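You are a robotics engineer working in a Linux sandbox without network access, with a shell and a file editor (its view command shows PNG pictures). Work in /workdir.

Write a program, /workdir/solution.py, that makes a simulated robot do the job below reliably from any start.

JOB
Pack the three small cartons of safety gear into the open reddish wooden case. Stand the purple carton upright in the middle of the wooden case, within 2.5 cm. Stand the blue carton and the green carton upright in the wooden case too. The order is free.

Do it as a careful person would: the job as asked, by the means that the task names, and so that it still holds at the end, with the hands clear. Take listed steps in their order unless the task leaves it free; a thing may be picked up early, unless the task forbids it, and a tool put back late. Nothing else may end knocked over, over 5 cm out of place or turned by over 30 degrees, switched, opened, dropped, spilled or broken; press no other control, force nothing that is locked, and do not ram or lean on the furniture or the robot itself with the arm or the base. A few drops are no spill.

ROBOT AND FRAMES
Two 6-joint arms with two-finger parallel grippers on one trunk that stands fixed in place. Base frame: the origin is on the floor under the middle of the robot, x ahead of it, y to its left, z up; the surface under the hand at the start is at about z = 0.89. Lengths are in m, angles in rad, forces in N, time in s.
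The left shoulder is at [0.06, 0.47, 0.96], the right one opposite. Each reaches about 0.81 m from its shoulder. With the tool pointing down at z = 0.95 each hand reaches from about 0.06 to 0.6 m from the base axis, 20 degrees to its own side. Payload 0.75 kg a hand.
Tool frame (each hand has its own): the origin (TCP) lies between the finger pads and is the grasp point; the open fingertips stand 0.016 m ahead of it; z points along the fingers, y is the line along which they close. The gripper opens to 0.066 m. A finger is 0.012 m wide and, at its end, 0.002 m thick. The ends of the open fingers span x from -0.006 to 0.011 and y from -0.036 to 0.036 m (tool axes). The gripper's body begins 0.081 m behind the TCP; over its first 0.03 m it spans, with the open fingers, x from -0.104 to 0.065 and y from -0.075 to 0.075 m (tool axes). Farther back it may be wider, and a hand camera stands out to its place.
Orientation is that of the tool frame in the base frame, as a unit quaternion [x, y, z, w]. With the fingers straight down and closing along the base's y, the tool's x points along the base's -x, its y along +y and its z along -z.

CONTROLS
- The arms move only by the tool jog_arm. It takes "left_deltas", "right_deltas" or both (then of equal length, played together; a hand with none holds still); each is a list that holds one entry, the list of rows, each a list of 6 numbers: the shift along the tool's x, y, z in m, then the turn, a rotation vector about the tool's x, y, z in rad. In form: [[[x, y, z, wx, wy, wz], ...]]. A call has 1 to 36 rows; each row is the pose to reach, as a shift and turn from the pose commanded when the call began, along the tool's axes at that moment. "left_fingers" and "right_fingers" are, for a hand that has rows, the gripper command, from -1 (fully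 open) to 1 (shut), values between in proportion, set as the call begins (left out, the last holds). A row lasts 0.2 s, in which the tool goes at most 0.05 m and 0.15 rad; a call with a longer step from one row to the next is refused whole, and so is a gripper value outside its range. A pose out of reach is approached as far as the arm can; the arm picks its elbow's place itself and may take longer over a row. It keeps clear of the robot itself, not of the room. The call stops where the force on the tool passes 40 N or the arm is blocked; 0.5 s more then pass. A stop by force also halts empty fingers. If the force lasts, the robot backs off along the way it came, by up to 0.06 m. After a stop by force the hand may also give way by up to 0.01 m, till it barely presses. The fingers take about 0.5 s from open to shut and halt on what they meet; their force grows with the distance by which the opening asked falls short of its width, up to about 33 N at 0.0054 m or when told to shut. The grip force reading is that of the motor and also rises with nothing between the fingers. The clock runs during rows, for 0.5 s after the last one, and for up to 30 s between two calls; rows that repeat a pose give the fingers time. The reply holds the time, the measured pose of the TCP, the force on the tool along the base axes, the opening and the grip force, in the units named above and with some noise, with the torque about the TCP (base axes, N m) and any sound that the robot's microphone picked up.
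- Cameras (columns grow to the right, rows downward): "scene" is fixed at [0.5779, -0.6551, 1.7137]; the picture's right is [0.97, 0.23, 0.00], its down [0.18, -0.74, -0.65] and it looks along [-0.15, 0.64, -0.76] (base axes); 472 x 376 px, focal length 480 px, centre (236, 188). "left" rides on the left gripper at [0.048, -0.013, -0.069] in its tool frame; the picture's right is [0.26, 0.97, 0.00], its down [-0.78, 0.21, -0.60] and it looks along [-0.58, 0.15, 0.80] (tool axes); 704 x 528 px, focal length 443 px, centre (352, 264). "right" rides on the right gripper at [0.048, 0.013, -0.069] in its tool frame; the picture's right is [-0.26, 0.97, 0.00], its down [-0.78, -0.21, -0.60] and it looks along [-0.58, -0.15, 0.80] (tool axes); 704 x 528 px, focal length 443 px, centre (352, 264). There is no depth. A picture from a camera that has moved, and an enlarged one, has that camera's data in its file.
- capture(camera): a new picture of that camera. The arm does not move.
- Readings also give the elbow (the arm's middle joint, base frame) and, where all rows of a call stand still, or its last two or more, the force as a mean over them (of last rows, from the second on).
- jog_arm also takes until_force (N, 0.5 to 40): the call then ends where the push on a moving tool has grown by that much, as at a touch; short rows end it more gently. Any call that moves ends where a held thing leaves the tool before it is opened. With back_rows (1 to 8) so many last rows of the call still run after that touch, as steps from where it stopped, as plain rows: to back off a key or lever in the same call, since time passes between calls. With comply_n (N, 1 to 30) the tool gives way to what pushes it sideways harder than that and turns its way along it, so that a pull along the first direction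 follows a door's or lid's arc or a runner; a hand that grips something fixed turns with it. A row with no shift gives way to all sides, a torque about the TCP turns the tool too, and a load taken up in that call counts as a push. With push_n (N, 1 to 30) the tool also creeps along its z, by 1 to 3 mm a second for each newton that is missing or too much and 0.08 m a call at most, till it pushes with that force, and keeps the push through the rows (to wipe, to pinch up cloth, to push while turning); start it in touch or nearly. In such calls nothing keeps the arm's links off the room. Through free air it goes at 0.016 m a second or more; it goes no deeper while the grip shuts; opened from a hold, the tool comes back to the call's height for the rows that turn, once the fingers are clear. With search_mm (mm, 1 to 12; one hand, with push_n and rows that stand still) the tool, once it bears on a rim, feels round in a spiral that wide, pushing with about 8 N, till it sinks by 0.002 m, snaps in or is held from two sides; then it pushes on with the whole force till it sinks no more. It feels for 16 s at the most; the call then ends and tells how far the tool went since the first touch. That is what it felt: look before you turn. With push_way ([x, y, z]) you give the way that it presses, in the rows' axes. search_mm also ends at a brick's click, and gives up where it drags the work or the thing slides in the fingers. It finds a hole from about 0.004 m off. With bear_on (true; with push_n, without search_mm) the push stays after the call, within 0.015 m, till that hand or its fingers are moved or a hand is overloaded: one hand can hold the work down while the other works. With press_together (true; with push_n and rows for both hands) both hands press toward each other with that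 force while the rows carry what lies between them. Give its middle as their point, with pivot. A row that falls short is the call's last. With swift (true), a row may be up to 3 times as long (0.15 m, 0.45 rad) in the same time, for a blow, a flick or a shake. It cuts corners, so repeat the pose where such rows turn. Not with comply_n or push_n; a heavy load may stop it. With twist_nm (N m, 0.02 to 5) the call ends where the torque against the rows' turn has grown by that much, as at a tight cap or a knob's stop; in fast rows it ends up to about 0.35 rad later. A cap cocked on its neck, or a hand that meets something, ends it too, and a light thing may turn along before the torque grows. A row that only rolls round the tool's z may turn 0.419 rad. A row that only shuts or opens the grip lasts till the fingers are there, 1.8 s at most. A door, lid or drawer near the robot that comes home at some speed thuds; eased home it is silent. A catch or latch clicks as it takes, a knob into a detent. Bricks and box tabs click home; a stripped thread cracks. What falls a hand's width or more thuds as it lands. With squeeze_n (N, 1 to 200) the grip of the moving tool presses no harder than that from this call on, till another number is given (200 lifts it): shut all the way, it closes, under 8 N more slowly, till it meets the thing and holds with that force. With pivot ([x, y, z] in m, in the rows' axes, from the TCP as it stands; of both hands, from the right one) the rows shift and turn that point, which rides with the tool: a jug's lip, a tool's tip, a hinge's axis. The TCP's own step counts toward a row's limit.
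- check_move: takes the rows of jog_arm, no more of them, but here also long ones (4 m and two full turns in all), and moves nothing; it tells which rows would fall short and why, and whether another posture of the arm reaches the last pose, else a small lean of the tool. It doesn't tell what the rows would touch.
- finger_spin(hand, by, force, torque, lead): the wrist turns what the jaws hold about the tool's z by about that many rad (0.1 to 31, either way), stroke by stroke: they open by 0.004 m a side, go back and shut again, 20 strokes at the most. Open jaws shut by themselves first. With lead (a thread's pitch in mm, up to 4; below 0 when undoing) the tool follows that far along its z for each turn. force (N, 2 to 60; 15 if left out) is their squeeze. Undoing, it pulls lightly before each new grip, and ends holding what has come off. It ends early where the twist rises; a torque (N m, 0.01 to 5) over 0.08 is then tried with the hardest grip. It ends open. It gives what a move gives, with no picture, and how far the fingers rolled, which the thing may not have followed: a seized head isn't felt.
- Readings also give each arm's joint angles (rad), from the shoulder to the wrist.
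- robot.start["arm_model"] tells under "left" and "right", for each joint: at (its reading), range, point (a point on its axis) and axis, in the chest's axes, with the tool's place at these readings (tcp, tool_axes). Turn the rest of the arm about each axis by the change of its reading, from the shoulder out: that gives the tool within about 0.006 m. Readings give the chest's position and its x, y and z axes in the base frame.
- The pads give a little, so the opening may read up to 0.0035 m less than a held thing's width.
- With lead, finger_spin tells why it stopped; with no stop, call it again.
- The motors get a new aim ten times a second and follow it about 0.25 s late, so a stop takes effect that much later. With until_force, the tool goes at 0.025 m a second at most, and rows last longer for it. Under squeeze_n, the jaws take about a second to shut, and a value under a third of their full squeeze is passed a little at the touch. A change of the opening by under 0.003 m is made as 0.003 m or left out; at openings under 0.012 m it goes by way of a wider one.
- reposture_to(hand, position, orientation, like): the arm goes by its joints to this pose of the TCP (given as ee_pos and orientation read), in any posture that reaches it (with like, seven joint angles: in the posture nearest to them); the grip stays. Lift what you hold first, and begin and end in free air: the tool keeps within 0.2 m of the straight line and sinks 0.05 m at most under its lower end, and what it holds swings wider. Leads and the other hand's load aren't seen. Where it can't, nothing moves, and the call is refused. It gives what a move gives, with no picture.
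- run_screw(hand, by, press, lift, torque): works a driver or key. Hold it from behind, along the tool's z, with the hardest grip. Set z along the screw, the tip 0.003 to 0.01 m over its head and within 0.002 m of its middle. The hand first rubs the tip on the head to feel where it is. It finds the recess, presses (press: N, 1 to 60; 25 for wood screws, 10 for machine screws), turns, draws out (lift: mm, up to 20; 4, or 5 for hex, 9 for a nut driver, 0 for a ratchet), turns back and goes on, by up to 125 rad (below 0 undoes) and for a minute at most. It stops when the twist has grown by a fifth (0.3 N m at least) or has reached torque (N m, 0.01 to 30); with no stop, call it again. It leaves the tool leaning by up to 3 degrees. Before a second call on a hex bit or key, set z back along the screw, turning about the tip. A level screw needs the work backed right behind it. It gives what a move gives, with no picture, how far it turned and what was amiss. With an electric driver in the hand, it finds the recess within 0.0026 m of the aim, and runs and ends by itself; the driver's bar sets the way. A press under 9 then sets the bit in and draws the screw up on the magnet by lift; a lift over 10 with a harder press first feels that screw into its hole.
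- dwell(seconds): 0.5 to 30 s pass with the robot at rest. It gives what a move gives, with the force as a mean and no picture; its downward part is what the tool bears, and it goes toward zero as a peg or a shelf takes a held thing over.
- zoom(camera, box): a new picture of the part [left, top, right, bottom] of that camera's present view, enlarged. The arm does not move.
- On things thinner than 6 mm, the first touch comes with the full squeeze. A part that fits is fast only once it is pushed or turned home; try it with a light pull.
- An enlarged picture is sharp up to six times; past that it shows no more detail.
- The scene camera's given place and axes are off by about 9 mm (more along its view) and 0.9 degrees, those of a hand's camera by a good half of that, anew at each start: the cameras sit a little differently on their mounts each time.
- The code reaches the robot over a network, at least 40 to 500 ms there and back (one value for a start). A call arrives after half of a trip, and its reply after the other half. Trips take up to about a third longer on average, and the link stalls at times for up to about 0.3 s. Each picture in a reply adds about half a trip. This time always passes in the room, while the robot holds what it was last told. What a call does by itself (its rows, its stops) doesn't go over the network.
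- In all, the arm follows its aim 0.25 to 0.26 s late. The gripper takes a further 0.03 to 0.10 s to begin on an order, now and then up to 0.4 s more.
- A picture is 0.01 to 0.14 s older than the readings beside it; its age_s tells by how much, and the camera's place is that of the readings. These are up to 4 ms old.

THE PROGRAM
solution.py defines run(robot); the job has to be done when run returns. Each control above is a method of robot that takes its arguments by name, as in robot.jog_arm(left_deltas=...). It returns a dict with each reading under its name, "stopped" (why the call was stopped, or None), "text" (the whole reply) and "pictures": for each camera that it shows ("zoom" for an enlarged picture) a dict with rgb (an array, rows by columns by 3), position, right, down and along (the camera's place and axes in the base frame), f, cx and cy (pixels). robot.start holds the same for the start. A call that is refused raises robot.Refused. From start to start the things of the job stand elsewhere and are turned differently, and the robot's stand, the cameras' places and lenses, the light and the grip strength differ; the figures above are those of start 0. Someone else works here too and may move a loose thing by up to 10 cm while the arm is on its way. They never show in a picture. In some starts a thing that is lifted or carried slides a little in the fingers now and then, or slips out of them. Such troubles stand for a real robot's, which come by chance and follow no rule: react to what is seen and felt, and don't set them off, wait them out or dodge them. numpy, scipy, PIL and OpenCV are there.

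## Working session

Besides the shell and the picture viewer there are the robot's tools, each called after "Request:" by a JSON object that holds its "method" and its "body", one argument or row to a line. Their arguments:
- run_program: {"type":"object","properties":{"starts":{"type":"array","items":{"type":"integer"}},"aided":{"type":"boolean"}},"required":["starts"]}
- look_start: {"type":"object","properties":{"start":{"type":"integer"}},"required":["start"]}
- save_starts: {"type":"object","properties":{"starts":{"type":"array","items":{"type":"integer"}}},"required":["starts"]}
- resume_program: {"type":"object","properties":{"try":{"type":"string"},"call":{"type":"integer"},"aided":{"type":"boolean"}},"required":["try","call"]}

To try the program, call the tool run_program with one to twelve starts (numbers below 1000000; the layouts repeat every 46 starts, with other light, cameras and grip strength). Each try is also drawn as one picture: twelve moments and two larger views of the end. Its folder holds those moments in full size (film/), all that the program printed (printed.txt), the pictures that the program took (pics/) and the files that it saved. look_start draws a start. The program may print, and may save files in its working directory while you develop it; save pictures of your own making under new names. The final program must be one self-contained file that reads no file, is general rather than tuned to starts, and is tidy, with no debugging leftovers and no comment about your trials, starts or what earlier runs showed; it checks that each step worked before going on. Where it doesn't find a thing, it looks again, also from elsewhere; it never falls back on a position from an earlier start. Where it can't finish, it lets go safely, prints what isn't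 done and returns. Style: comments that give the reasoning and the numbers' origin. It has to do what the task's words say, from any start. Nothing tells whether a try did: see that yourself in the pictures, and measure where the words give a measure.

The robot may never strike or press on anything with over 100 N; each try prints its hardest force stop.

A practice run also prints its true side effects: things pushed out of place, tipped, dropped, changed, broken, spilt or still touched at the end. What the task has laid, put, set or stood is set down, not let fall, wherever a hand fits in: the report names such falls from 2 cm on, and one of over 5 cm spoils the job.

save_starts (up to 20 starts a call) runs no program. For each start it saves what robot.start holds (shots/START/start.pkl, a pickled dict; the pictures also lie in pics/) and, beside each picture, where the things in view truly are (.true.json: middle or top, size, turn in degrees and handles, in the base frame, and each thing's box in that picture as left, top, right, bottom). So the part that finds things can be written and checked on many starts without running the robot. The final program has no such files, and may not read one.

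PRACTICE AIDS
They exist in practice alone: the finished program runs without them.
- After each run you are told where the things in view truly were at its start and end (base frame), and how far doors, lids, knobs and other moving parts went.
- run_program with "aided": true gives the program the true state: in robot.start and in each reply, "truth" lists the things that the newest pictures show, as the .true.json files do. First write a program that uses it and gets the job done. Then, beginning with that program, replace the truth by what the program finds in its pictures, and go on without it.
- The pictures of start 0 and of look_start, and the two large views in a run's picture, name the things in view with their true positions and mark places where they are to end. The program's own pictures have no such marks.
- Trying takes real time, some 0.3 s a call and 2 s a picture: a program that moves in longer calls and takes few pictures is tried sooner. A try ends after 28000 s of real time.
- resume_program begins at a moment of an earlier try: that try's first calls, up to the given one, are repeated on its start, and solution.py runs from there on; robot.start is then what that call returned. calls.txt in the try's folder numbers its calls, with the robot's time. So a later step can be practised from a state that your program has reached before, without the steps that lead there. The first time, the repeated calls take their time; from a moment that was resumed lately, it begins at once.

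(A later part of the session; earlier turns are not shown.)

```bash
cd /workdir && cat src/1_geometry.py src/2_vision.py
```

```text
"""Pack three cartons upright into the wooden case, the purple one in its middle.

The readings are some degrees off, so the program keeps one estimate (a Kalman filter) of
the things' poses together with the errors of the joints and of the cameras, and feeds it
with the outlines of the cartons, the case and its own fingers. A small search picks the
order, the arm, the lean of the hand and the spot for each carton. Every step is checked in
a new picture, and the plan is made anew from what is seen.

Poses are 4 x 4 matrices in the base frame; lengths are in m and angles in rad.
"""
import functools
import itertools
from collections import namedtuple

import cv2
import numpy as np
from numpy.linalg import inv, norm
from scipy.spatial.transform import Rotation

# ---------------------------------------------------------------------------- the things

BENCH = 0.89                                # height of the work surface
CARTON = np.array([0.075, 0.040, 0.100])    # width, thickness, height; only 0.040 fits the jaws
BORDER = 0.006                              # strip of colour round the label on a carton's top
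CASE = np.array([0.200, 0.280, 0.070])      # outside measures
WALL = 0.010                                # thickness of the case's walls and floor
FLOOR = BENCH + WALL
RIM = BENCH + CASE[2]
CARTONS = ("purple", "blue", "green")
THINGS = ("case",) + CARTONS
SIZE = {"case": CASE, **{name: CARTON for name in CARTONS}}

# ----------------------------------------------------------------------------- the robot

SIDE = {"left": 1, "right": -1}
OTHER = {"left": "right", "right": "left"}
# Link measures: robot.start["arm_model"] with every joint turned back to zero.
SHOULDER = {hand: np.array([0.06, 0.47 * side, 0.96]) for hand, side in SIDE.items()}
UPPER_ARM = np.array([0.0596, 0.0, 0.3])
FOREARM = 0.3
HAND = 0.2
# The stretched arm puts the wrist 0.606 from the shoulder. The straighter the elbow, the more
# of the joints' friction is read as a force along the arm: up to 35 N with the wrist at 0.575,
# and the 40 N that stop a move from 0.585 on.
REACH = 0.575
JAWS = 0.066
DEG = np.pi / 180


def shift(xyz):
    xyz = np.asarray(xyz, float)
    pose = np.tile(np.eye(4), xyz.shape[:-1] + (1, 1))
    pose[..., :3, 3] = xyz
    return pose


def turn(axis, angle):
    """Turn about the axis "x", "y" or "z"."""
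    angle = np.asarray(angle, float)
    i, j = {"x": (1, 2), "y": (2, 0), "z": (0, 1)}[axis]
    pose = np.tile(np.eye(4), angle.shape + (1, 1))
    pose[..., i, i] = pose[..., j, j] = np.cos(angle)
    pose[..., j, i] = np.sin(angle)
    pose[..., i, j] = -np.sin(angle)
    return pose


HALF_TURNS = turn("z", [0, np.pi])


def to_pose(step):
    """Pose from a shift and a rotation vector, the form of jog_arm's rows."""
    step = np.asarray(step, float)
    pose = shift(step[..., :3])
    pose[..., :3, :3] = Rotation.from_rotvec(step[..., 3:]).as_matrix()
    return pose


def to_step(pose):
    spin = Rotation.from_matrix(pose[..., :3, :3]).as_rotvec()
    return np.concatenate([pose[..., :3, 3], spin], -1)


def apply(pose, points):
    return points @ np.swapaxes(pose[..., :3, :3], -1, -2) + pose[..., None, :3, 3]


def wrap(angle):
    return (angle + np.pi) % (2 * np.pi) - np.pi


def yaw_of(pose):
    """Heading of a carton or a hand, read from its y axis, which stays level in both."""
    return np.arctan2(-pose[..., 0, 1], pose[..., 1, 1])


def lean_of(pose):
    """How far a hand's fingers lean from straight down towards its heading."""
    return np.arctan2(-pose[..., 2, 0], -pose[..., 2, 2])


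def hand_pose(xyz, heading, lean):
    """Fingers down, then leant so that they point towards the heading; jaws close level."""
    return shift(xyz) @ turn("z", heading) @ turn("y", np.pi - lean)


def joints_of(hand, reply):
    """The six moving joints, with the left arm's mirrored ones signed like the right's."""
    side = -SIDE[hand]
    return np.array(reply[hand + "_joint angles"])[[0, 1, 3, 4, 5, 6]] * [side, 1, 1, side, 1, side]


def forward(hand, q):
    q = np.moveaxis(np.asarray(q), -1, 0)
    return (shift(SHOULDER[hand]) @ turn("z", q[0]) @ turn("y", q[1]) @ shift(UPPER_ARM)
            @ turn("y", q[2]) @ shift([0, 0, FOREARM])
            @ turn("z", q[3]) @ turn("y", q[4]) @ turn("z", q[5]) @ shift([0, 0, HAND]))


def wrist_of(hand, pose):
    return pose[..., :3, 3] - HAND * pose[..., :3, 2] - SHOULDER[hand]


def inverse(hand, pose):
    """Joints for a pose, elbow up and wrist bent downward; too far gives a straight arm."""
    wrist = wrist_of(hand, pose)
    upper, crank = norm(UPPER_ARM), np.arctan2(UPPER_ARM[0], UPPER_ARM[2])
    cosine = ((wrist ** 2).sum(-1) - upper ** 2 - FOREARM ** 2) / (2 * upper * FOREARM)
    bend = np.arccos(np.clip(cosine, -1, 1))
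    waist = np.arctan2(wrist[..., 1], wrist[..., 0])
    shoulder = (np.arctan2(norm(wrist[..., :2], axis=-1), wrist[..., 2]) - crank
                - np.arctan2(FOREARM * np.sin(bend), upper + FOREARM * np.cos(bend)))
    rest = turn("y", -(shoulder + bend + crank)) @ turn("z", -waist) @ pose
    return np.stack([waist, shoulder, bend + crank,
                     np.arctan2(rest[..., 1, 2], rest[..., 0, 2]),
                     np.arccos(np.clip(rest[..., 2, 2], -1, 1)),
                     np.arctan2(rest[..., 2, 1], -rest[..., 2, 0])], -1)


def joint_room(q):
    """Least angle left to a joint's end. The ends are arm_model's, less 5 degrees for the
    joints' errors; the wrist also keeps from stretching, where its two rolls line up."""
    low = np.array([-120, -99, 20, -150, 10, -168]) * DEG
    high = np.array([120, 65, 165, 150, 121, 168]) * DEG
    return np.minimum(q - low, high - q).min(-1)


def within_reach(hand, pose):
    """The pose, with the hand leant away from the shoulder as far as the wrist lies out of
    reach. That keeps the TCP in its place; what 25 degrees leave over, it is drawn in."""
    line, fingers = pose[..., :3, 3] - SHOULDER[hand], pose[..., :3, 2]
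    span = norm(line, axis=-1, keepdims=True)
    bent = np.arccos(np.clip((line * fingers).sum(-1, keepdims=True) / span, -1, 1))
    most = np.arccos(np.clip((span ** 2 + HAND ** 2 - REACH ** 2) / (2 * span * HAND), -1, 1))
    axis = np.cross(fingers, line)
    spin = axis / (norm(axis, axis=-1, keepdims=True) + 1e-12) * np.clip(bent - most, 0, 25 * DEG)
    pose = pose.copy()
    pose[..., :3, :3] = Rotation.from_rotvec(spin).as_matrix() @ pose[..., :3, :3]
    wrist = wrist_of(hand, pose)
    out = norm(wrist[..., :2], axis=-1, keepdims=True)
    excess = np.maximum(out - np.sqrt(np.maximum(REACH ** 2 - wrist[..., 2:] ** 2, 0.01)), 0)
    return shift(-wrist * [1, 1, 0] * excess / out) @ pose


def finger_section(z, opening):
    """Corners (low x, high x, inner y, outer y) of the finger on the +y side at this z.
    A finger is a wedge; the two sections were measured in the hand cameras' pictures."""
    tip = np.array([-0.0022, 0.0076, 0.0, 0.0022])          # at z = 0.0164
    root = np.array([-0.0217, 0.0195, 0.0052, 0.0255])      # at z = -0.040
    return tip + (root - tip) * (0.0164 - z) / 0.0564 + np.array([0, 0, 0.5, 0.5]) * opening


def gripper_balls(opening):
    """The hand as balls (x, y, z, radius in the tool frame), within the stated spans."""
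    balls = []
    for z in (0.016, 0.004, -0.008, -0.02, -0.035, -0.05, -0.065):
        low, high, _, outer = finger_section(z, opening)
        across = (low, high) if z > -0.01 else (low, (low + high) / 2, high)
        balls += [(x, side * outer, z, 0) for x in across for side in (1, -1)]
    balls += [(x, y, -0.094, 0.014) for x in (-0.022, 0.022)
              for y in (-0.064, -0.032, 0, 0.032, 0.064)]                   # the jaws' rail
    balls += [(0.054, y, -0.078, 0.012) for y in (-0.013, 0.013)]           # the camera
    balls += [(-0.075, 0, -0.1, 0.034)]                                     # block opposite it
    balls += [(0, 0, z, 0.036) for z in (-0.13, -0.165, -0.2)]              # the wrist
    return np.array(balls)


def case_walls(pose):
    """The four walls as (pose, size)."""
    walls = []
    for axis, side in itertools.product((0, 1), (1, -1)):
        size = CASE.copy()
        size[axis] = WALL
        walls.append((pose @ shift(side * (CASE - size) / 2), size))
    return walls


def in_case(case, xyz):
    return bool((np.abs(apply(inv(case), np.array([xyz]))[0, :2]) < CASE[:2] / 2 - WALL).all())


def half_height(pose, size=CARTON):
    return np.abs(pose[..., 2, :3]) @ size / 2


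# -------------------------------------------------------------------------------- seeing

def chroma(rgb):
    """Log ratios red/green and blue/green, which shade changes little, and log brightness.
    The 6 added to each channel keeps the grain of dark pixels from counting as colour."""
    level = np.log(rgb + np.float32(6))
    return level[..., 0] - level[..., 1], level[..., 2] - level[..., 1], level.mean(-1)


def tint(rgb, name):
    """Above zero where a colour is the thing's. Grey and plywood lie along a line from
    (0, 0) to (0.5, -0.9) in the two ratios; each bound runs between that line and the thing."""
    r, b, light = chroma(rgb)
    if name == "green":
        return np.minimum(-r - 0.35 * b - 0.15, -b - 0.05)
    if name == "purple":
        return np.minimum(np.minimum(r + b - 0.5, b + 0.15), r - 0.2)
    if name == "blue":
        return np.minimum(np.minimum(b - r - 0.07, 0.5 - r - b), 0.15 - r)
    # Both woods redden in the shade, so the case's bound moves with the brightness.
    return np.minimum(r + 0.35 * b + 0.1 * (light - 4) - 0.32, -b - 0.15)


def red_gain(rgb):
    """Makes up for a camera's colour cast: the plywood, which is most of what is wooden in a
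    view of the bench, should lie 0.115 under the case's bound."""
    rgb = cv2.GaussianBlur(rgb.astype(np.float32), (0, 0), 2)
    plywood = tint(rgb, "case")[(chroma(rgb)[1] < -0.3) & (rgb.max(-1) > 50)]
    plywood = plywood[np.abs(plywood + 0.115) < 0.15]
    return np.exp(-np.median(plywood) - 0.115) if len(plywood) > 1000 else 1


def box_edges():
    """The unit box's twelve edges: both ends and the normals of the two faces that meet."""
    rows = []
    for axis, a, b in itertools.product(range(3), (1, -1), (1, -1)):
        one, two = a * np.eye(3)[(axis + 1) % 3], b * np.eye(3)[(axis + 2) % 3]
        along = np.cross(one, two)
        rows.append(((one + two - along) / 2, (one + two + along) / 2, one, two))
    return np.array(rows).transpose(1, 0, 2)


EDGE_FROM, EDGE_TO, FACE_A, FACE_B = box_edges()


def eye_of(view):
    """The camera's place in a thing's frame. A view is the thing's pose in the camera's."""
    return -np.einsum("...ij,...i->...j", view[..., :3, :3], view[..., :3, 3])


def outline_signs(eye, size):
    """Per edge: 0 unless just one of its faces is seen, else the sense in which it runs round
    the outline."""
    return ((eye @ FACE_B.T > np.abs(FACE_B) @ size / 2).astype(int)
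            - (eye @ FACE_A.T > np.abs(FACE_A) @ size / 2))


def blocked(points, boxes):
    """Which points (camera frame) lie behind one of the boxes (view, size)."""
    hit = np.zeros(len(points), bool)
    for view, size in boxes:
        back = inv(view)
        eye, ray = back[:3, 3], points @ back[:3, :3].T + 1e-9
        a, b = (-size / 2 - eye) / ray, (size / 2 - eye) / ray
        enter, leave = np.minimum(a, b).max(1), np.maximum(a, b).min(1)
        hit |= (enter < leave) & (leave > 0) & (enter < 1 - 0.004 / norm(points, axis=1))
    return hit


def best_sample(score, spread, rng, rounds=8, count=250):
    """Cross-entropy search: the step that scores best, drawn at first with this covariance."""
    mean = np.zeros(6)
    for _ in range(rounds):
        steps = rng.multivariate_normal(mean, spread, count, check_valid="ignore")
        steps[0] = mean
        best = steps[np.argsort(-score(steps))[:count // 10]]
        spread = (best - mean).T @ (best - mean) / len(best) + 0.03 * spread
        mean = best.mean(0)
    return mean


class Match(namedtuple("Match", "points normals pixels weights")):
    """Model points, each with the outward normal and the pixel of the edge found for it."""

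    def misses(self, picture, view):
        return ((picture.project(apply(view, self.points)) - self.pixels) * self.normals).sum(-1)

    def normal_equations(self, picture, view):
        miss = self.misses(picture, view)
        slope = (self.misses(picture, view @ to_pose(1e-5 * np.eye(6))) - miss) / 1e-5
        return (slope * self.weights) @ slope.T, (slope * self.weights) @ miss


# view: the fitted pose. surprise: its squared distance from the expected one, in sigmas.
# agree: share of the outline in sight that lies on an edge. whole: share of all the outline
# that does. clash: share of the area that is plywood inside it, or its colour just outside.
Fit = namedtuple("Fit", "view match surprise agree whole clash")


class Picture:
    """One picture, with what is needed to lay a box's or the fingers' outline over it."""

    def __init__(self, shot, shrink=1, red=1):
        self.rgb = cv2.resize(shot["rgb"] * np.float32([red, 1, 1]), None, fx=1 / shrink, fy=1 / shrink,
                              interpolation=cv2.INTER_AREA)
        self.soft = cv2.GaussianBlur(self.rgb, (0, 0), 1.0)
        self.f = shot["f"] / shrink
        self.centre = np.array([shot["cx"], shot["cy"]]) / shrink - 0.5
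        self.height, self.width = self.rgb.shape[:2]
        self.hidden = np.zeros((self.height, self.width), bool)
        self.rng = np.random.default_rng(0)

    def project(self, points):
        return points[..., :2] / np.maximum(points[..., 2:], 0.005) * self.f + self.centre

    def inside(self, pixels, border=5):
        return ((pixels > border) & (pixels < [self.width - border, self.height - border])).all(-1)

    @staticmethod
    def sample(image, pixels):
        pixels = np.atleast_2d(pixels.T).T.astype(np.float32)
        return cv2.remap(image, pixels.reshape(len(pixels), -1, 2), None, cv2.INTER_LINEAR,
                         borderMode=cv2.BORDER_REPLICATE)

    def at(self, mask, pixels):
        spot = np.clip(np.round(pixels), 0, [self.width - 1, self.height - 1]).astype(int)
        return mask[spot[..., 1], spot[..., 0]]

    def fill(self, points):
        """Mask of the convex body with these corners (camera frame)."""
        mask = np.zeros((self.height, self.width), np.uint8)
        points = points[points[:, 2] > 0.005]
        if len(points) > 2:
            corners = np.round(np.clip(self.project(points), -2e4, 2e4)).astype(np.int32)
            cv2.fillConvexPoly(mask, cv2.convexHull(corners), 1)
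        return mask

    def fill_box(self, view, size):
        along = np.linspace(0, 1, 12)[:, None, None]
        return self.fill(apply(view, ((EDGE_FROM + along * (EDGE_TO - EDGE_FROM)) * size).reshape(-1, 3)))

    def hide_fingers(self, view, opening, margin):
        mask = np.zeros((self.height, self.width), np.uint8)
        for side in (1, -1):
            corners = []
            for z in np.linspace(0.0164, -0.075, 14):
                low, high, inner, outer = finger_section(z, opening)
                corners += [(x, side * y, z) for x in (low, high) for y in (inner, outer)]
            mask |= self.fill(apply(view, np.array(corners)))
        self.hidden = cv2.dilate(mask, np.ones((2 * margin + 1,) * 2)) > 0

    def sort_colours(self, views):
        """A mask for each thing, one for plywood and one for the robot's grey and black.
        The views tell where things are expected."""
        self.masks = {}
        speck = np.ones((2, 2) if self.width < 500 else (4, 4))
        for name in THINGS:
            mask = ((tint(self.soft, name) > 0) & ~self.hidden).astype(np.uint8)
            mask = cv2.morphologyEx(mask, cv2.MORPH_OPEN, speck)
            if name != "case":
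                # A carton is convex, so the hull of its colour takes in its white labels.
                joined = cv2.morphologyEx(mask, cv2.MORPH_CLOSE, np.ones((5, 5)))
                for blob in cv2.findContours(joined, cv2.RETR_EXTERNAL, cv2.CHAIN_APPROX_SIMPLE)[0]:
                    cv2.fillConvexPoly(mask, cv2.convexHull(blob), 1)
                # The label across its front may cut the colour in two.
                if name in views and (pieces := mask & self.fill_box(views[name], CARTON + 0.02)).any():
                    cv2.fillConvexPoly(mask, cv2.convexHull(cv2.findNonZero(pieces)), 1)
            self.masks[name] = mask > 0
        rest = ~np.any([*self.masks.values(), self.hidden], axis=0)
        self.wood = rest & (chroma(self.soft)[1] < -0.3) & (self.soft.max(-1) > 50)
        self.grey = rest & ~self.wood
        self.blobs = {name: cv2.connectedComponentsWithStats(mask.astype(np.uint8))[1:]
                      for name, mask in self.masks.items()}
        self.sums = {}

    def cover(self, name, views):
        """How well each view covers the thing's colour and spares the bench. Anything else
        might stand in front of it and counts little. By Green's theorem the sum over the
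        area is taken along the outline alone, from sums along the rows."""
        if name not in self.sums:
            worth = np.where(self.masks[name], 1, np.where(self.wood, -0.8, -0.15 * ~self.hidden))
            self.sums[name] = np.pad(np.cumsum(worth, 1), ((0, 0), (1, 0)))
        size = SIZE[name]
        a, b = (self.project(apply(views, end * size)) for end in (EDGE_FROM, EDGE_TO))
        top, bottom = (np.clip(end[..., 1], -0.5, self.height - 0.5) for end in (a, b))
        y = top[..., None] + (bottom - top)[..., None] * np.linspace(0.05, 0.95, 10)
        slant = (b[..., 0] - a[..., 0]) / (b[..., 1] - a[..., 1] + 1e-9)
        x = a[..., :1] + (y - a[..., 1:]) * slant[..., None]
        sums = self.sums[name][np.clip(y + 0.5, 0, self.height - 1).astype(int),
                               np.clip(x + 1, 0, self.width).astype(int)].mean(-1)
        return (sums * (bottom - top) * outline_signs(eye_of(views), size)).sum(-1)

    def outline(self, name, view, screens):
        """Points on the box's outline, about 5 px apart, that the picture could show; their
        outward normals; and the share of the whole outline that each stands for."""
        size = SIZE[name]
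        bevel = 0.003 if name == "case" else 0.001      # the edges are slightly rounded
        eye = eye_of(view)
        # Where the strip behind the top label is under 1.5 px wide, the colour ends before it.
        grazing = name != "case" and 0 < (eye[2] - size[2] / 2) * BORDER * self.f < 1.5 * eye @ eye
        signs = outline_signs(eye * [1, 1, not grazing], size)
        points, normals, shares = [np.zeros((0, 3))], [np.zeros((0, 2))], [np.zeros(0)]
        edges = np.flatnonzero(signs)
        for edge in edges:
            front, back = (FACE_A[edge], FACE_B[edge])[::-signs[edge]]
            inset = BORDER * front * (grazing and back[2] > 0)
            a, b = (end[edge] * (size - 2 * bevel) - inset for end in (EDGE_FROM, EDGE_TO))
            out = np.cross(b - a, a - eye)
            out *= np.sign(out @ (back + 0.1 * front)) / norm(out)
            line = np.linspace(a, b, 150)[5:-5] + bevel * out
            seen = apply(view, line)
            pixels = self.project(seen)
            fine = (seen[:, 2] > 0.015) & self.inside(pixels)
            if fine.sum() < 2:
                continue
            run = norm(pixels[fine] - pixels[fine][0], axis=1)
            _, first, count = np.unique(run // 5, return_index=True, return_counts=True)
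            normal = (view[:3, :3] @ out)[:2]
            points.append(line[fine][first])
            normals.append(np.tile(normal / norm(normal), (len(first), 1)))
            shares.append(count / len(line) / len(edges))
        points, normals, shares = map(np.concatenate, (points, normals, shares))
        seen = apply(view, points)
        free = ~blocked(seen, screens) & ~self.at(self.hidden, self.project(seen))
        return points[free], normals[free], shares[free]

    def finger_outline(self, view, opening):
        """The same for the three straight edges that bound each finger in its own camera."""
        points, normals = [], []
        for side in (1, -1):
            (x0, x1, y0, y1), (u0, u1, v0, v1) = (finger_section(z, opening) for z in (0.0164, -0.015))
            middle = self.project(apply(view, np.array([[0, side * (y0 + 0.004), -0.01]])))[0]
            for a, b, count in (([x1, y1, 0.0164], [u1, v1, -0.015], 18),
                                ([x1, y0, 0.0164], [x0, y0, 0.0164], 7),
                                ([x0, y0, 0.0164], [u0, v0, -0.015], 18)):
                line = np.linspace(a, b, count)[1:-1] * [1, side, 1]
                ends = self.project(apply(view, line[[0, -1]]))
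                normal = (ends[1] - ends[0])[::-1] * [1, -1]
                points.append(line)
                normals += [normal * np.sign(normal @ (ends[0] - middle)) / norm(normal)] * len(line)
        points = np.concatenate(points)
        return points, np.array(normals), np.full(len(points), 1 / len(points))

    def find_edges(self, name, pixels, normals, reach):
        """Along each normal, the nearby pixel where the thing's colour ends."""
        offsets = np.arange(-reach - 4, reach + 5)
        lines = pixels[:, None] + normals[:, None] * offsets[:, None]
        colours = np.mean([self.sample(self.rgb, lines + k * (normals[:, ::-1] * [1, -1])[:, None])
                           for k in range(-2, 3)], axis=0)

        def moved(values, by):
            return values[:, 4 + by:len(offsets) - 4 + by]

        root = np.sqrt(colours + 6)
        slope = np.pad(norm(root[:, 2:] - root[:, :-2], axis=2), ((0, 0), (1, 1)))
        own = np.log(75 / (colours.max(-1) + 10)) / 2 if name == "fingers" else tint(colours, name)
        inner = np.max([moved(own, -k) for k in (1, 2, 3)], axis=0)
        outer = np.minimum(moved(own, 2) + moved(own, 3), moved(own, 3) + moved(own, 4)) / 2
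        before, peak, after = (moved(slope, k) for k in (-1, 0, 1))
        ends = (inner - outer > 0.08) & (peak >= before) & (peak >= after)
        if name != "fingers":
            ends &= (inner > -0.02) & (outer < 0.02)
        merit = (ends * np.minimum(inner - outer, 0.4) * np.sqrt(peak)
                 * np.exp(-0.5 * (offsets[4:-4] / reach) ** 2))
        best = np.arange(len(pixels)), merit.argmax(1)
        fraction = (after - before)[best] / np.maximum(2 * (2 * peak - before - after)[best], 1e-3)
        edges = pixels + normals * (offsets[4:-4][best[1]] + np.clip(fraction, -1, 1))[:, None]
        found = (merit[best] > 0.03) & self.inside(edges, 2)
        return edges, found & ~self.at(self.hidden, edges + 2 * normals)

    def refine(self, name, expected, spread, step, outline):
        """Draw the outline onto the picture's edges, starting at expected @ step."""
        prior = inv(spread)
        for reach in (10, 6, 4, 3):
            view = expected @ to_pose(step)
            points, normals, shares = outline(view)
            if len(points) < 8:
                return None
            pixels = self.project(apply(view, points))
            edges, found = self.find_edges(name, pixels, normals, reach)
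            match = Match(points, normals, edges, None)
            for _ in range(3):
                # Neighbouring points share their errors, so each counts as good to 2 px only.
                miss = match.misses(self, view)
                match = match._replace(weights=found / (1 + (3 * miss / reach) ** 2) ** 2 / 2 ** 2)
                stiffness, pull = match.normal_equations(self, view)
                step = step - np.linalg.solve(stiffness + prior, pull + prior @ step)
                view = expected @ to_pose(step)
        on_edge = found & (np.abs(match.misses(self, view)) < 1.5)
        in_sight = on_edge | (name == "fingers")
        if name != "fingers":
            # Grey well inside the outline is most likely an arm in front of the thing.
            in_sight |= ~(self.at(self.grey, pixels - 3 * normals) & self.at(self.grey, pixels - 6 * normals))
        if on_edge.sum() < 8:
            return None
        return Fit(view, match, step @ prior @ step, on_edge.sum() / in_sight.sum(),
                   shares[on_edge].sum(), 0 if name == "fingers" else self.clash(name, view))

    def clash(self, name, view):
        area = self.fill_box(view, SIZE[name])
        core = cv2.erode(area, np.ones((5, 5))) > 0
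        labels = self.blobs[name][0]
        own = np.isin(labels, np.unique(labels[core & self.masks[name]]))
        spilt = own & (cv2.dilate(area, np.ones((7, 7))) == 0)
        wrong = (core & self.wood).sum() + spilt.sum()
        return wrong / max(wrong + (own & ~spilt).sum(), 1)

    def fit(self, name, expected, spread, screens):
        """Fit a box that is expected at a view, with this covariance: by area, then by edges."""
        scale = 0.3 * np.sqrt(self.masks[name].sum() + 400)
        prior = inv(spread)

        def score(steps):
            return (self.cover(name, expected @ to_pose(steps))
                    - 0.5 * scale * np.einsum("ni,ij,nj->n", steps, prior, steps))

        step = best_sample(score, 2 * spread, self.rng)
        return self.refine(name, expected, spread, step, lambda view: self.outline(name, view, screens))

    def fit_fingers(self, expected, spread, opening):
        dark = -cv2.GaussianBlur(np.log(self.rgb.max(-1) + 10), (0, 0), 3)
        points, normals, _ = self.finger_outline(expected, opening)

        def score(steps):
            pixels = self.project(apply(expected @ to_pose(steps), points))
            contrast = self.sample(dark, pixels - 5 * normals) - self.sample(dark, pixels + 5 * normals)
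            return np.clip(contrast, -0.3, 0.8).sum(1)

        step = best_sample(score, 2 * spread, self.rng, count=600)
        return self.refine("fingers", expected, spread, step,
                           lambda view: self.finger_outline(view, opening))
```

```bash
cd /workdir && cat src/3_world.py
```

```text
# -------------------------------------------------------------------------- the estimate

# The three ways in which a carton can rest: upright, on its narrow side and flat.
POSTURES = (np.eye(4), turn("y", np.pi / 2), turn("x", np.pi / 2))
# Sigmas of a thing's pose, along and about the base's axes: one that rests somewhere near ...
RESTING = np.array([0.03, 0.03, 0.0005, 0.003, 0.003, 20 * DEG])
# ... and, in the tool's axes, one between the pads, which fix y and the turns about x and z.
HELD = np.array([0.004, 0.001, 0.004, 1 * DEG, 6 * DEG, 1 * DEG])
SLIDE = 0.015       # sigma of a slide in the fingers; three of them take a carton out


class World:
    """Kalman filter over the things' poses and the robot's errors, six numbers to a block.

    A thing's block is a small step about its middle, along the axes of the base or of the
    hand that holds it. "play" is what constant joint errors leave unexplained of a hand's
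    pose; it starts afresh with each picture.
    """

    def __init__(self, start):
        blocks = ["scene", "play", *THINGS] + [(kind, hand) for kind in ("joints", "mount") for hand in SIDE]
        self.slot = {block: slice(6 * k, 6 * k + 6) for k, block in enumerate(blocks)}
        self.mean = np.zeros(6 * len(blocks))
        self.spread = np.zeros((len(self.mean),) * 2)
        self.anchor = dict.fromkeys(THINGS)
        self.holder = dict.fromkeys(THINGS)
        self.fallen = set()                 # cartons that may well be lying
        self.calibrated = dict.fromkeys(SIDE, False)
        self.given = {camera: self.stated_pose(shot) for camera, shot in start["pictures"].items()}
        self.red = {camera: red_gain(shot["rgb"]) for camera, shot in start["pictures"].items()}
        self.joints, self.opening = {}, {}
        self.read(start)
        # The cameras' sigmas are the stated ones. The stated 2 to 6 degrees of the hand arise
        # mostly in the three small joints of the wrist.
        self.reset("scene", [0.007, 0.007, 0.011] + [0.7 * DEG] * 3)
        for hand in SIDE:
            self.given[hand] = inv(forward(hand, self.joints[hand])) @ self.given[hand]
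            self.reset(("mount", hand), [0.004, 0.004, 0.006] + [0.4 * DEG] * 3)
            self.reset(("joints", hand), np.array([0.9, 0.9, 1.0, 2.2, 2.2, 2.5]) * DEG)

    @staticmethod
    def stated_pose(shot):
        pose = shift(shot["position"])
        pose[:3, :3] = Rotation.from_matrix(np.c_[shot["right"], shot["down"], shot["along"]]).as_matrix()
        return pose

    def read(self, reply):
        for hand in SIDE:
            if hand + "_joint angles" in reply:
                self.joints[hand] = joints_of(hand, reply)
                self.opening[hand] = reply[hand + "_opening"]

    def reset(self, block, sigmas):
        slot = self.slot[block]
        self.mean[slot] = 0
        self.spread[slot, :] = self.spread[:, slot] = 0
        self.loosen(block, sigmas)

    def loosen(self, block, sigmas):
        slot = self.slot[block]
        self.spread[slot, slot] += np.diag(np.square(sigmas))

    def block(self, block, state=None):
        return (self.mean if state is None else state)[..., self.slot[block]]

    def tool(self, hand, state=None):
        """Where the hand truly is."""
        return forward(hand, self.joints[hand] + self.block(("joints", hand), state))

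    def camera(self, camera, state=None):
        if camera == "scene":
            return self.given[camera] @ to_pose(self.block("scene", state))
        return (self.tool(camera, state) @ to_pose(self.block("play", state)) @ self.given[camera]
                @ to_pose(self.block(("mount", camera), state)))

    def local(self, name, state=None):
        """A thing's pose in the frame of the base, or of the hand that holds it."""
        middle = self.anchor[name][:3, 3]
        return shift(middle) @ to_pose(self.block(name, state)) @ shift(-middle) @ self.anchor[name]

    def pose(self, name, state=None):
        if self.holder[name] is None:
            return self.local(name, state)
        return (self.tool(self.holder[name], state) @ to_pose(self.block("play", state))
                @ self.local(name, state))

    def known(self):
        return [name for name in THINGS if self.anchor[name] is not None]

    def missing(self):
        return [name for name in THINGS if self.anchor[name] is None]

    def standing(self, but=None):
        return {name: self.pose(name) for name in self.known() if name != but and not self.holder[name]}

    def view(self, camera, name, state=None):
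        if name == "fingers":
            return inv(self.given[camera] @ to_pose(self.block(("mount", camera), state)))
        return inv(self.camera(camera, state)) @ self.pose(name, state)

    def linearise(self, camera, name, state):
        """A thing's view, and how that changes with the state."""
        view = self.view(camera, name, state)
        nudged = self.view(camera, name, state + 1e-5 * np.eye(len(state)))
        return view, to_step(inv(view) @ nudged).T / 1e-5

    def expect(self, camera, name):
        view, slope = self.linearise(camera, name, self.mean)
        return view, slope @ self.spread @ slope.T + 1e-8 * np.eye(6)

    def absorb(self, camera, name, picture, fit):
        """Iterated Kalman update with the edges of a fit."""
        stiffness, pull = fit.match.normal_equations(picture, fit.view)
        state = self.mean
        for _ in range(3):
            view, slope = self.linearise(camera, name, state)
            gain = self.spread @ slope.T @ inv(np.eye(6) + stiffness @ slope @ self.spread @ slope.T)
            off = to_step(inv(fit.view) @ view) - slope @ (state - self.mean)
            state = self.mean - gain @ (pull + stiffness @ off)
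        self.mean = state
        self.spread = self.spread - gain @ stiffness @ slope @ self.spread
        self.spread = (self.spread + self.spread.T) / 2

    def rest(self, name, pose, sigmas=RESTING):
        """Take a thing to rest at about this pose, squarely on the bench or the case's floor."""
        pose = pose.copy()
        axis = np.abs(pose[2, :3]).argmax()
        lean = np.cross(pose[:3, axis] * np.sign(pose[2, axis]), [0, 0, 1])
        spin = Rotation.from_rotvec(lean * np.arcsin(min(norm(lean), 1)) / (norm(lean) + 1e-12))
        pose[:3, :3] = spin.as_matrix() @ pose[:3, :3]
        packed = name != "case" and "case" in self.known() and in_case(self.pose("case"), pose[:3, 3])
        pose[2, 3] = (FLOOR if packed else BENCH) + half_height(pose, SIZE[name])
        self.anchor[name], self.holder[name] = pose, None
        self.reset(name, sigmas)

    def hold(self, name, hand):
        """Take a carton to be gripped: the pads have centred it and squared it to themselves."""
        pose = inv(self.tool(hand)) @ self.pose(name)
        pose[:3, :3] = Rotation.align_vectors([[0, np.sign(pose[1, 1]), 0]],
                                              [pose[:3, 1]])[0].as_matrix() @ pose[:3, :3]
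        pose[1, 3] = 0
        self.anchor[name], self.holder[name] = pose, hand
        self.reset(name, HELD)

    def allow_slide(self, name):
        """A carton that has been lifted or carried may have slid down and turned."""
        self.loosen(name, HELD * [1, 0.3, 1, 0.3, 1, 0.3])
        down = np.r_[SLIDE * self.tool(self.holder[name])[2, :3], 0, 0, 0]
        self.spread[self.slot[name], self.slot[name]] += np.outer(down, down)

    def hang_sigma(self, name):
        """How unsure it is how far down a held carton hangs."""
        up = np.r_[self.tool(self.holder[name])[2, :3], 0, 0, 0]
        return np.sqrt(up @ self.spread[self.slot[name], self.slot[name]] @ up)

    def face(self, name, like):
        """A carton looks the same after half a turn: name its axes to match this pose."""
        self.anchor[name] = max(self.anchor[name] @ HALF_TURNS,
                                key=lambda pose: np.trace(pose[:3, :3].T @ like[:3, :3]))

    def forget(self, name):
        self.anchor[name] = self.holder[name] = None

    def drop(self, name):
        self.forget(name)
        self.fallen.add(name)

    def doubt(self, name):
        """A thing that was not seen where it should be may have been nudged."""
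        self.loosen(name, RESTING / 3)

    def screens(self, camera, name):
        """The boxes that may hide part of a thing from this camera."""
        boxes = []
        for other in self.known():
            if other != name:
                view = self.view(camera, other)
                boxes += case_walls(view) if other == "case" else [(view, CARTON)]
        return [(view, size + 0.003) for view, size in boxes]

    def prepare(self, camera, shot, shrink):
        picture = Picture(shot, shrink, self.red[camera])
        if camera != "scene":
            picture.hide_fingers(self.view(camera, "fingers"), self.opening[camera],
                                 1 + (4 if self.calibrated[camera] else 24) // shrink)
        picture.sort_colours({name: self.view(camera, name) for name in self.known()})
        return picture

    def observe(self, camera, shot):
        """Bring the estimate up to date with a picture; returns the things that it confirms."""
        self.reset("play", [0.001] * 3 + [0.2 * DEG] * 3)
        if camera != "scene":
            # The joints' errors drift a little with posture and load.
            self.loosen(("joints", camera), np.array([0.03, 0.04, 0.05, 0.12, 0.12, 0.12]) * DEG)
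            self.calibrate(camera, Picture(shot))
        prepared = functools.cache(lambda shrink: self.prepare(camera, shot, shrink))
        picture, seen = prepared(1), []
        order = sorted(THINGS, key=lambda name: -picture.masks[name].sum())
        for name in order:
            if name in self.known():
                # Close up, a pixel would be finer than the cartons are true to their shape.
                away = norm(np.maximum(np.abs(eye_of(self.view(camera, name))) - SIZE[name] / 2, 0))
                shrink = 1 if name == "case" or away > 0.12 else 2 if away > 0.06 else 4
                if self.follow(camera, name, prepared(shrink)):
                    seen.append(name)
        for name in order:
            if name not in seen and not self.holder[name]:
                if self.search(camera, name, picture):
                    seen.append(name)
                elif name in self.known() and self.vacated(camera, name, picture):
                    self.forget(name)
        self.mean[self.slot["play"]] = 0
        return seen

    def calibrate(self, hand, picture):
        """The open fingers' outline tells how the camera sits on the hand."""
        if not self.calibrated[hand] and self.opening[hand] > JAWS - 0.002:
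            fit = picture.fit_fingers(*self.expect(hand, "fingers"), JAWS)
            if fit and fit.agree > 0.8 and fit.surprise < 30:
                self.absorb(hand, "fingers", picture, fit)
                self.calibrated[hand] = True

    def follow(self, camera, name, picture):
        """Look for a thing where it is expected. Chance exceeds a surprise of 25 (six degrees
        of freedom) less than once in a thousand times; beyond that the thing has moved."""
        if picture.masks[name].sum() < 40:
            return False
        fit = picture.fit(name, *self.expect(camera, name), self.screens(camera, name))
        if not fit or fit.surprise > 25 or fit.agree < 0.6 or fit.clash > 0.15:
            return False
        # The less a pose was expected, the more of the outline has to speak for it.
        if fit.whole < 0.1 + 0.015 * fit.surprise:
            return False
        self.absorb(camera, name, picture, fit)
        return True

    def search(self, camera, name, picture):
        """Look for a thing wherever its colour shows on the bench. A new pose is taken only
        if much of the outline is seen and no other pose explains the picture as well."""
        eye = self.camera(camera)
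        labels, stats, centres = picture.blobs[name]
        # Colour that the thing does not explain, if it is where it was thought to be.
        stray = picture.masks[name].copy()
        if name in self.known():
            stray &= cv2.dilate(picture.fill_box(self.view(camera, name), SIZE[name]), np.ones((7, 7))) == 0
        before = self.anchor[name], self.mean.copy(), self.spread.copy()
        sigmas = RESTING * ([2, 2, 1, 1, 1, 1] if name == "case" else [1, 1, 8, 1, 1, 1])
        spots = []
        for blob in 1 + np.argsort(-stats[1:, cv2.CC_STAT_AREA])[:4]:
            ray = eye[:3, :3] @ np.r_[(centres[blob] - picture.centre) / picture.f, 1]
            depth = (BENCH + 0.05 - eye[2, 3]) / min(ray[2], -1e-3)
            spot = eye[:3, 3] + depth * ray
            # It must show at least half as much as the smallest face.
            area = stats[blob, cv2.CC_STAT_AREA] * (depth / picture.f) ** 2
            if (self.plausible(name, spot) and area > np.sort(SIZE[name])[:2].prod() / 2
                    and stray[labels == blob].mean() > 0.1):
                spots.append(spot)
        fits = []
        for posture in POSTURES[:1 if name == "case" else 3]:
            # From above, upright and on the narrow side look much alike: history decides.
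            odds = 1 if posture is POSTURES[0] or name in self.fallen else 0.75
            for spot, yaw in itertools.product(spots, np.arange(4) * np.pi / 4):
                self.rest(name, shift(spot) @ turn("z", yaw) @ posture, sigmas)
                fit = picture.fit(name, *self.expect(camera, name), self.screens(camera, name))
                if fit and fit.surprise < 30 and fit.clash < 0.12:
                    fits.append((odds * fit.agree * np.sqrt(fit.whole) - fit.clash, fit))
        self.anchor[name], self.mean, self.spread = before
        if not fits:
            return False
        merit, best = max(fits, key=lambda entry: entry[0])
        rival = max((other for other, fit in fits if self.differ(fit.view, best.view)), default=0)
        if best.agree < 0.7 or best.whole < 0.4 or rival > 0.9 * merit:
            return False
        # Nobody tips a thing over; that is believed only once the standing one has been missed.
        if name in self.known() and abs((eye @ best.view)[2, :3] @ self.pose(name)[2, :3]) < 0.5:
            return False
        self.rest(name, eye @ best.view)
        self.absorb(camera, name, picture, best)
        return True

    def plausible(self, name, spot):
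        """In the arms' range, and not much over the stated 0.1 from where the thing was."""
        if name in self.known():
            return norm((spot - self.pose(name)[:3, 3])[:2]) < 0.2
        return 0.15 < spot[0] < 0.95 and abs(spot[1]) < 0.6

    @staticmethod
    def differ(one, other):
        """Whether two poses of a box differ by more than noise and the box's symmetry."""
        between = inv(one) @ other
        return norm(between[:3, 3]) > 0.03 or np.abs(np.diag(between)[:3]).min() < np.cos(20 * DEG)

    def vacated(self, camera, name, picture):
        """Whether the picture shows bare wood where the thing was thought to be."""
        inner = np.array(list(itertools.product(np.linspace(-0.4, 0.4, 5), repeat=3))) * SIZE[name]
        points = apply(self.view(camera, name), inner)
        pixels = picture.project(points)
        pixels = pixels[(points[:, 2] > 0.02) & picture.inside(pixels)
                        & ~blocked(points, self.screens(camera, name))]
        bare = picture.wood if name == "case" else picture.wood | picture.masks["case"]
        count, own = picture.at(bare, pixels).sum(), picture.at(picture.masks[name], pixels).sum()
        return count > 25 and count > 0.6 * len(pixels) and own < 0.1 * count
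```

```bash
cd /workdir && cat src/4_plan.py
```

```text
# ------------------------------------------------------------------------------ planning
# Costs are in one rough unit of risk: 1 is a gap of 15 mm, about three times the error
# that is left of a hand's place; beyond HOPELESS a move is not made.

HOPELESS = 60
DETOUR = 7              # setting a carton down on the way, to take it anew
MIDDLE = 0.025          # the job's tolerance for the purple carton

Grip = namedtuple("Grip", "hand pose cost")     # pose: the hand in the upright carton's frame
Move = namedtuple("Move", "name grip source target")

# Straight down and central is the safest grip, and a deep one leaves a carton room to slide.
# Leaning the hand adds up to 0.19 of reach, but lowers the camera towards the rim, which a
# shallower grip makes up for.
GRIPS = [Grip(hand, hand_pose([-back, 0, CARTON[2] / 2 - depth], 0, lean * DEG),
              (lean / 40) ** 2 + ((0.04 - depth) / 0.012) ** 2 + back / 0.02)
         for hand in SIDE for lean in (0, 15, 30, 40, 50, 60, 75)
         for depth in (0.04, 0.03, 0.02, 0.01) for back in (0, 0.015)]

# The carton's outline in plan, as balls at a height that meets both walls and cartons.
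FOOTPRINT = np.array([(x, 0, -0.02, 0.02) for x in (-0.0175, 0, 0.0175)]
                     + [(x, y, -0.02, 0) for x in (-0.0375, 0.0375) for y in (-0.02, 0.02)])


def parked(hand, facing=None):
    """Near its own shoulder, out of the other arm's way, with the camera on the work."""
    place = np.array([0.28, 0.38 * SIDE[hand], 1.15])
    x, y, _ = ([0.55, 0, RIM] if facing is None else facing) - place
    return hand_pose(place, np.arctan2(y, x), 35 * DEG)


def gaps(points, name, pose):
    """Distance from points to a carton or to the case's walls; below zero inside them."""
    local = np.abs(apply(inv(pose), points))
    if name == "case":
        ring = (local[..., :2] - (CASE[:2] - WALL) / 2).max(-1)
        out = np.stack([np.abs(ring) - WALL / 2, local[..., 2] - CASE[2] / 2], -1)
    else:
        out = local - CARTON / 2
    return norm(np.maximum(out, 0), axis=-1) + np.minimum(out.max(-1), 0)


def risk(gap):
    return np.exp(np.minimum((0.015 - gap) / 0.005, 20))


def strain(hand, tool):
    """Cost of a pose for the arm, which needs room for corrections and for the way up."""
    room = np.minimum(*(joint_room(inverse(hand, shift([0, 0, up]) @ tool)) for up in (0, 0.04)))
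    apart = norm(tool[..., :3, 3] - parked(OTHER[hand])[:3, 3], axis=-1)
    return (np.exp((norm(wrist_of(hand, tool), axis=-1) - REACH + 0.006) / 0.004)
            + 6 * np.exp(-room / (4 * DEG)) + np.exp((0.24 - apart) / 0.015))


class Stances:
    """The cost of each grip on a carton at each spot. Taking it there and leaving it there
    are the same movement, so one table serves for both."""

    def __init__(self, spots, grips, extra=0):
        self.spots = spots
        hand = gripper_balls(0.056)
        self.radii = np.r_[hand[:, 3], FOOTPRINT[:, 3], FOOTPRINT[:, 3]]
        self.plain = np.full((len(spots), len(grips)), np.inf)
        balls = []
        for k, grip in enumerate(grips):
            tool = spots @ grip.pose
            cost = strain(grip.hand, tool) + extra
            fine = cost < HOPELESS
            body, foot = apply(tool[fine], hand[:, :3]), apply(spots[fine], FOOTPRINT[:, :3])
            self.plain[fine, k] = cost[fine] + risk((body[..., 2] - hand[:, 3]).min(-1) - BENCH)
            # At the end of its reach the hand leans as it rises, and the carton's base swings out.
            high = shift([0, 0, CARTON[2]]) @ tool[fine]
            base = apply(inv(grip.pose), np.array([[0, 0, -CARTON[2] / 2]]))
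            swung = apply(within_reach(grip.hand, high), base) - apply(high, base)
            balls.append(np.concatenate([body, foot, foot + swung], 1))
        self.balls = np.concatenate(balls)
        self.risks = {}

    def costs(self, obstacles):
        table = self.plain.T.copy()
        fine = np.isfinite(table)
        for name, pose in obstacles.items():
            key = name == "case", pose.tobytes()
            if key not in self.risks:
                self.risks[key] = risk((gaps(self.balls, name, pose) - self.radii).min(-1))
            table[fine] += self.risks[key]
        return table.T


def spots_at(places, frame, height, count):
    """Upright cartons at these places of a frame, each at so many headings."""
    yaws = turn("z", np.arange(count) * 2 * np.pi / count)
    spots = (frame @ shift(np.c_[places, np.zeros(len(places))])[:, None] @ yaws).reshape(-1, 4, 4)
    spots[:, 2, 3] = height + CARTON[2] / 2
    return spots


def goal_stances(name, case, grips):
    if name == "purple":
        # Where the middle is hard to reach, half of the tolerance may be spent.
        ring = np.arange(8) * np.pi / 4
        places = np.r_[[[0, 0]], np.c_[np.cos(ring), np.sin(ring)] * MIDDLE / 2]
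        return Stances(spots_at(places, case, FLOOR, 24), grips, np.repeat([0] + [5] * 8, 24))
    places = [(x, y) for x in (-0.055, -0.035, 0, 0.035, 0.055)
              for y in (-0.09, -0.075, -0.04, 0, 0.04, 0.075, 0.09) if np.hypot(x, y) > 0.05]
    return Stances(spots_at(places, case, FLOOR, 24), grips)


def bench_stances(case, places, grips):
    """Spots for a stop on the way: where cartons have stood, and between there and the case."""
    corners = apply(case, EDGE_FROM * CASE)[:, :2]
    hull = cv2.convexHull(np.array([*places, *corners], np.float32))
    grid = itertools.product(np.arange(0.2, 0.8, 0.035), np.arange(-0.6, 0.6, 0.035))
    places = [place for place in [*places, *grid]
              if cv2.pointPolygonTest(hull, tuple(map(float, place)), True) > -0.001
              and not in_case(case, [*place, BENCH])]
    return Stances(spots_at(places, np.eye(4), BENCH, 12), grips)


class Planner:
    """Searches the orders and a few spots for each carton, since one that stands in the
    case may bar the hand's way to the next, and one on the bench the way to its neighbour."""

    def __init__(self, world, places, failures):
        self.poses, self.places, self.failures = world.standing(), places, failures
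        self.middles = {name: world.pose(name)[:3, 3] for name in CARTONS}
        self.held = next((name for name in CARTONS if world.holder[name]), None)
        self.grips, self.price = GRIPS, np.array([grip.cost for grip in GRIPS])
        if self.held:
            # The grip that a hand has is one more in the tables, but not one to choose.
            self.grips = GRIPS + [Grip(world.holder[self.held], inv(world.local(self.held)), 0)]
            self.price = np.r_[self.price, np.inf]
        self.sources = {name: Stances(pose @ HALF_TURNS, self.grips)
                        for name, pose in self.poses.items() if name != "case"}
        middle, sides = (goal_stances(name, self.poses["case"], self.grips) for name in CARTONS[:2])
        self.goals = {"purple": middle, "blue": sides, "green": sides}

    def bench(self):
        return bench_stances(self.poses["case"], self.places, self.grips)

    def carry(self, name):
        """A short way to a stop gives the carton less time to slip."""
        return norm(self.bench.spots[:, :3, 3] - self.middles[name], axis=1, keepdims=True) / 0.2

    def grudge(self, name):
        """Each move that went wrong makes its arm and lean dearer, so that others get tried."""
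        failed = [move.grip for move in self.failures if move.name == name]
        return np.array([sum(grip.hand == other.hand and abs(lean_of(grip.pose) - lean_of(other.pose)) < 0.1
                             for other in failed) for grip in self.grips])

    def options(self, name, poses):
        """Up to four (cost, first move, final spot), the spots well apart."""
        others = {other: pose for other, pose in poses.items() if other != name}
        if name == self.held:
            take = np.where(np.isinf(self.price), 0, np.inf)[None]
        else:
            take = self.sources[name].costs(others) + self.price + self.grudge(name)
        leave = self.goals[name].costs(others) + self.grudge(name)
        total = leave + take.min(0)
        stop = None
        if total.min() > DETOUR + 3:
            bench = self.bench.costs({other: pose for other, pose in others.items()
                                      if pose is self.poses.get(other)})
            first = bench + take.min(0) + DETOUR + self.carry(name)
            # The second grip may come from either end: six of the twelve headings further on.
            turned = np.roll(bench.reshape(-1, 12, len(self.grips)), 6, 1).reshape(bench.shape)
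            both = first.min(1)[:, None] + np.minimum(bench, turned) + self.price
            if (both + leave.min(0)).min() < total.min():
                stop = (both + leave.min(0)).min(1).argmin()
                total = leave + both[stop]
        spots, found = self.goals[name].spots, []
        while len(found) < 4 and total.min() < np.inf:
            spot, k = np.unravel_index(total.argmin(), total.shape)
            cost, target = total[spot, k], spots[spot]
            if stop is not None:
                k, target = first[stop].argmin(), self.bench.spots[stop]
            source = None if name == self.held else self.sources[name].spots[take[:, k].argmin()]
            found.append((cost, Move(name, self.grips[k], source, target), spots[spot]))
            total[norm(spots[:, :2, 3] - spots[spot, :2, 3], axis=1) < 0.05] = np.inf
        return found

    def search(self, poses, todo, limit=np.inf):
        """(cost, first move) of the cheapest way to pack these cartons for under the limit.
        A carton that cannot be packed counts as hopeless, and the others still go in."""
        best = min(HOPELESS * len(todo), limit), None
        names = [self.held] if self.held in todo else todo
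        choices = [option for name in names for option in self.options(name, poses)]
        for cost, move, final in sorted(choices, key=lambda option: option[0]):
            if cost < min(best[0], HOPELESS):
                rest = [name for name in todo if name != move.name]
                cost += self.search({**poses, move.name: final}, rest, best[0] - cost)[0]
                if cost < best[0] - 1e-6:
                    best = cost, move
        return best

    def first_move(self, todo):
        """The next move; a held carton that has no way into the case goes back on the bench."""
        move = self.search(self.poses, todo)[1]
        if self.held and not move:
            stop = (self.bench.costs(self.poses) + 5 * self.carry(self.held))[:, -1].argmin()
            return Move(self.held, self.grips[-1], None, self.bench.spots[stop])
        return move
```

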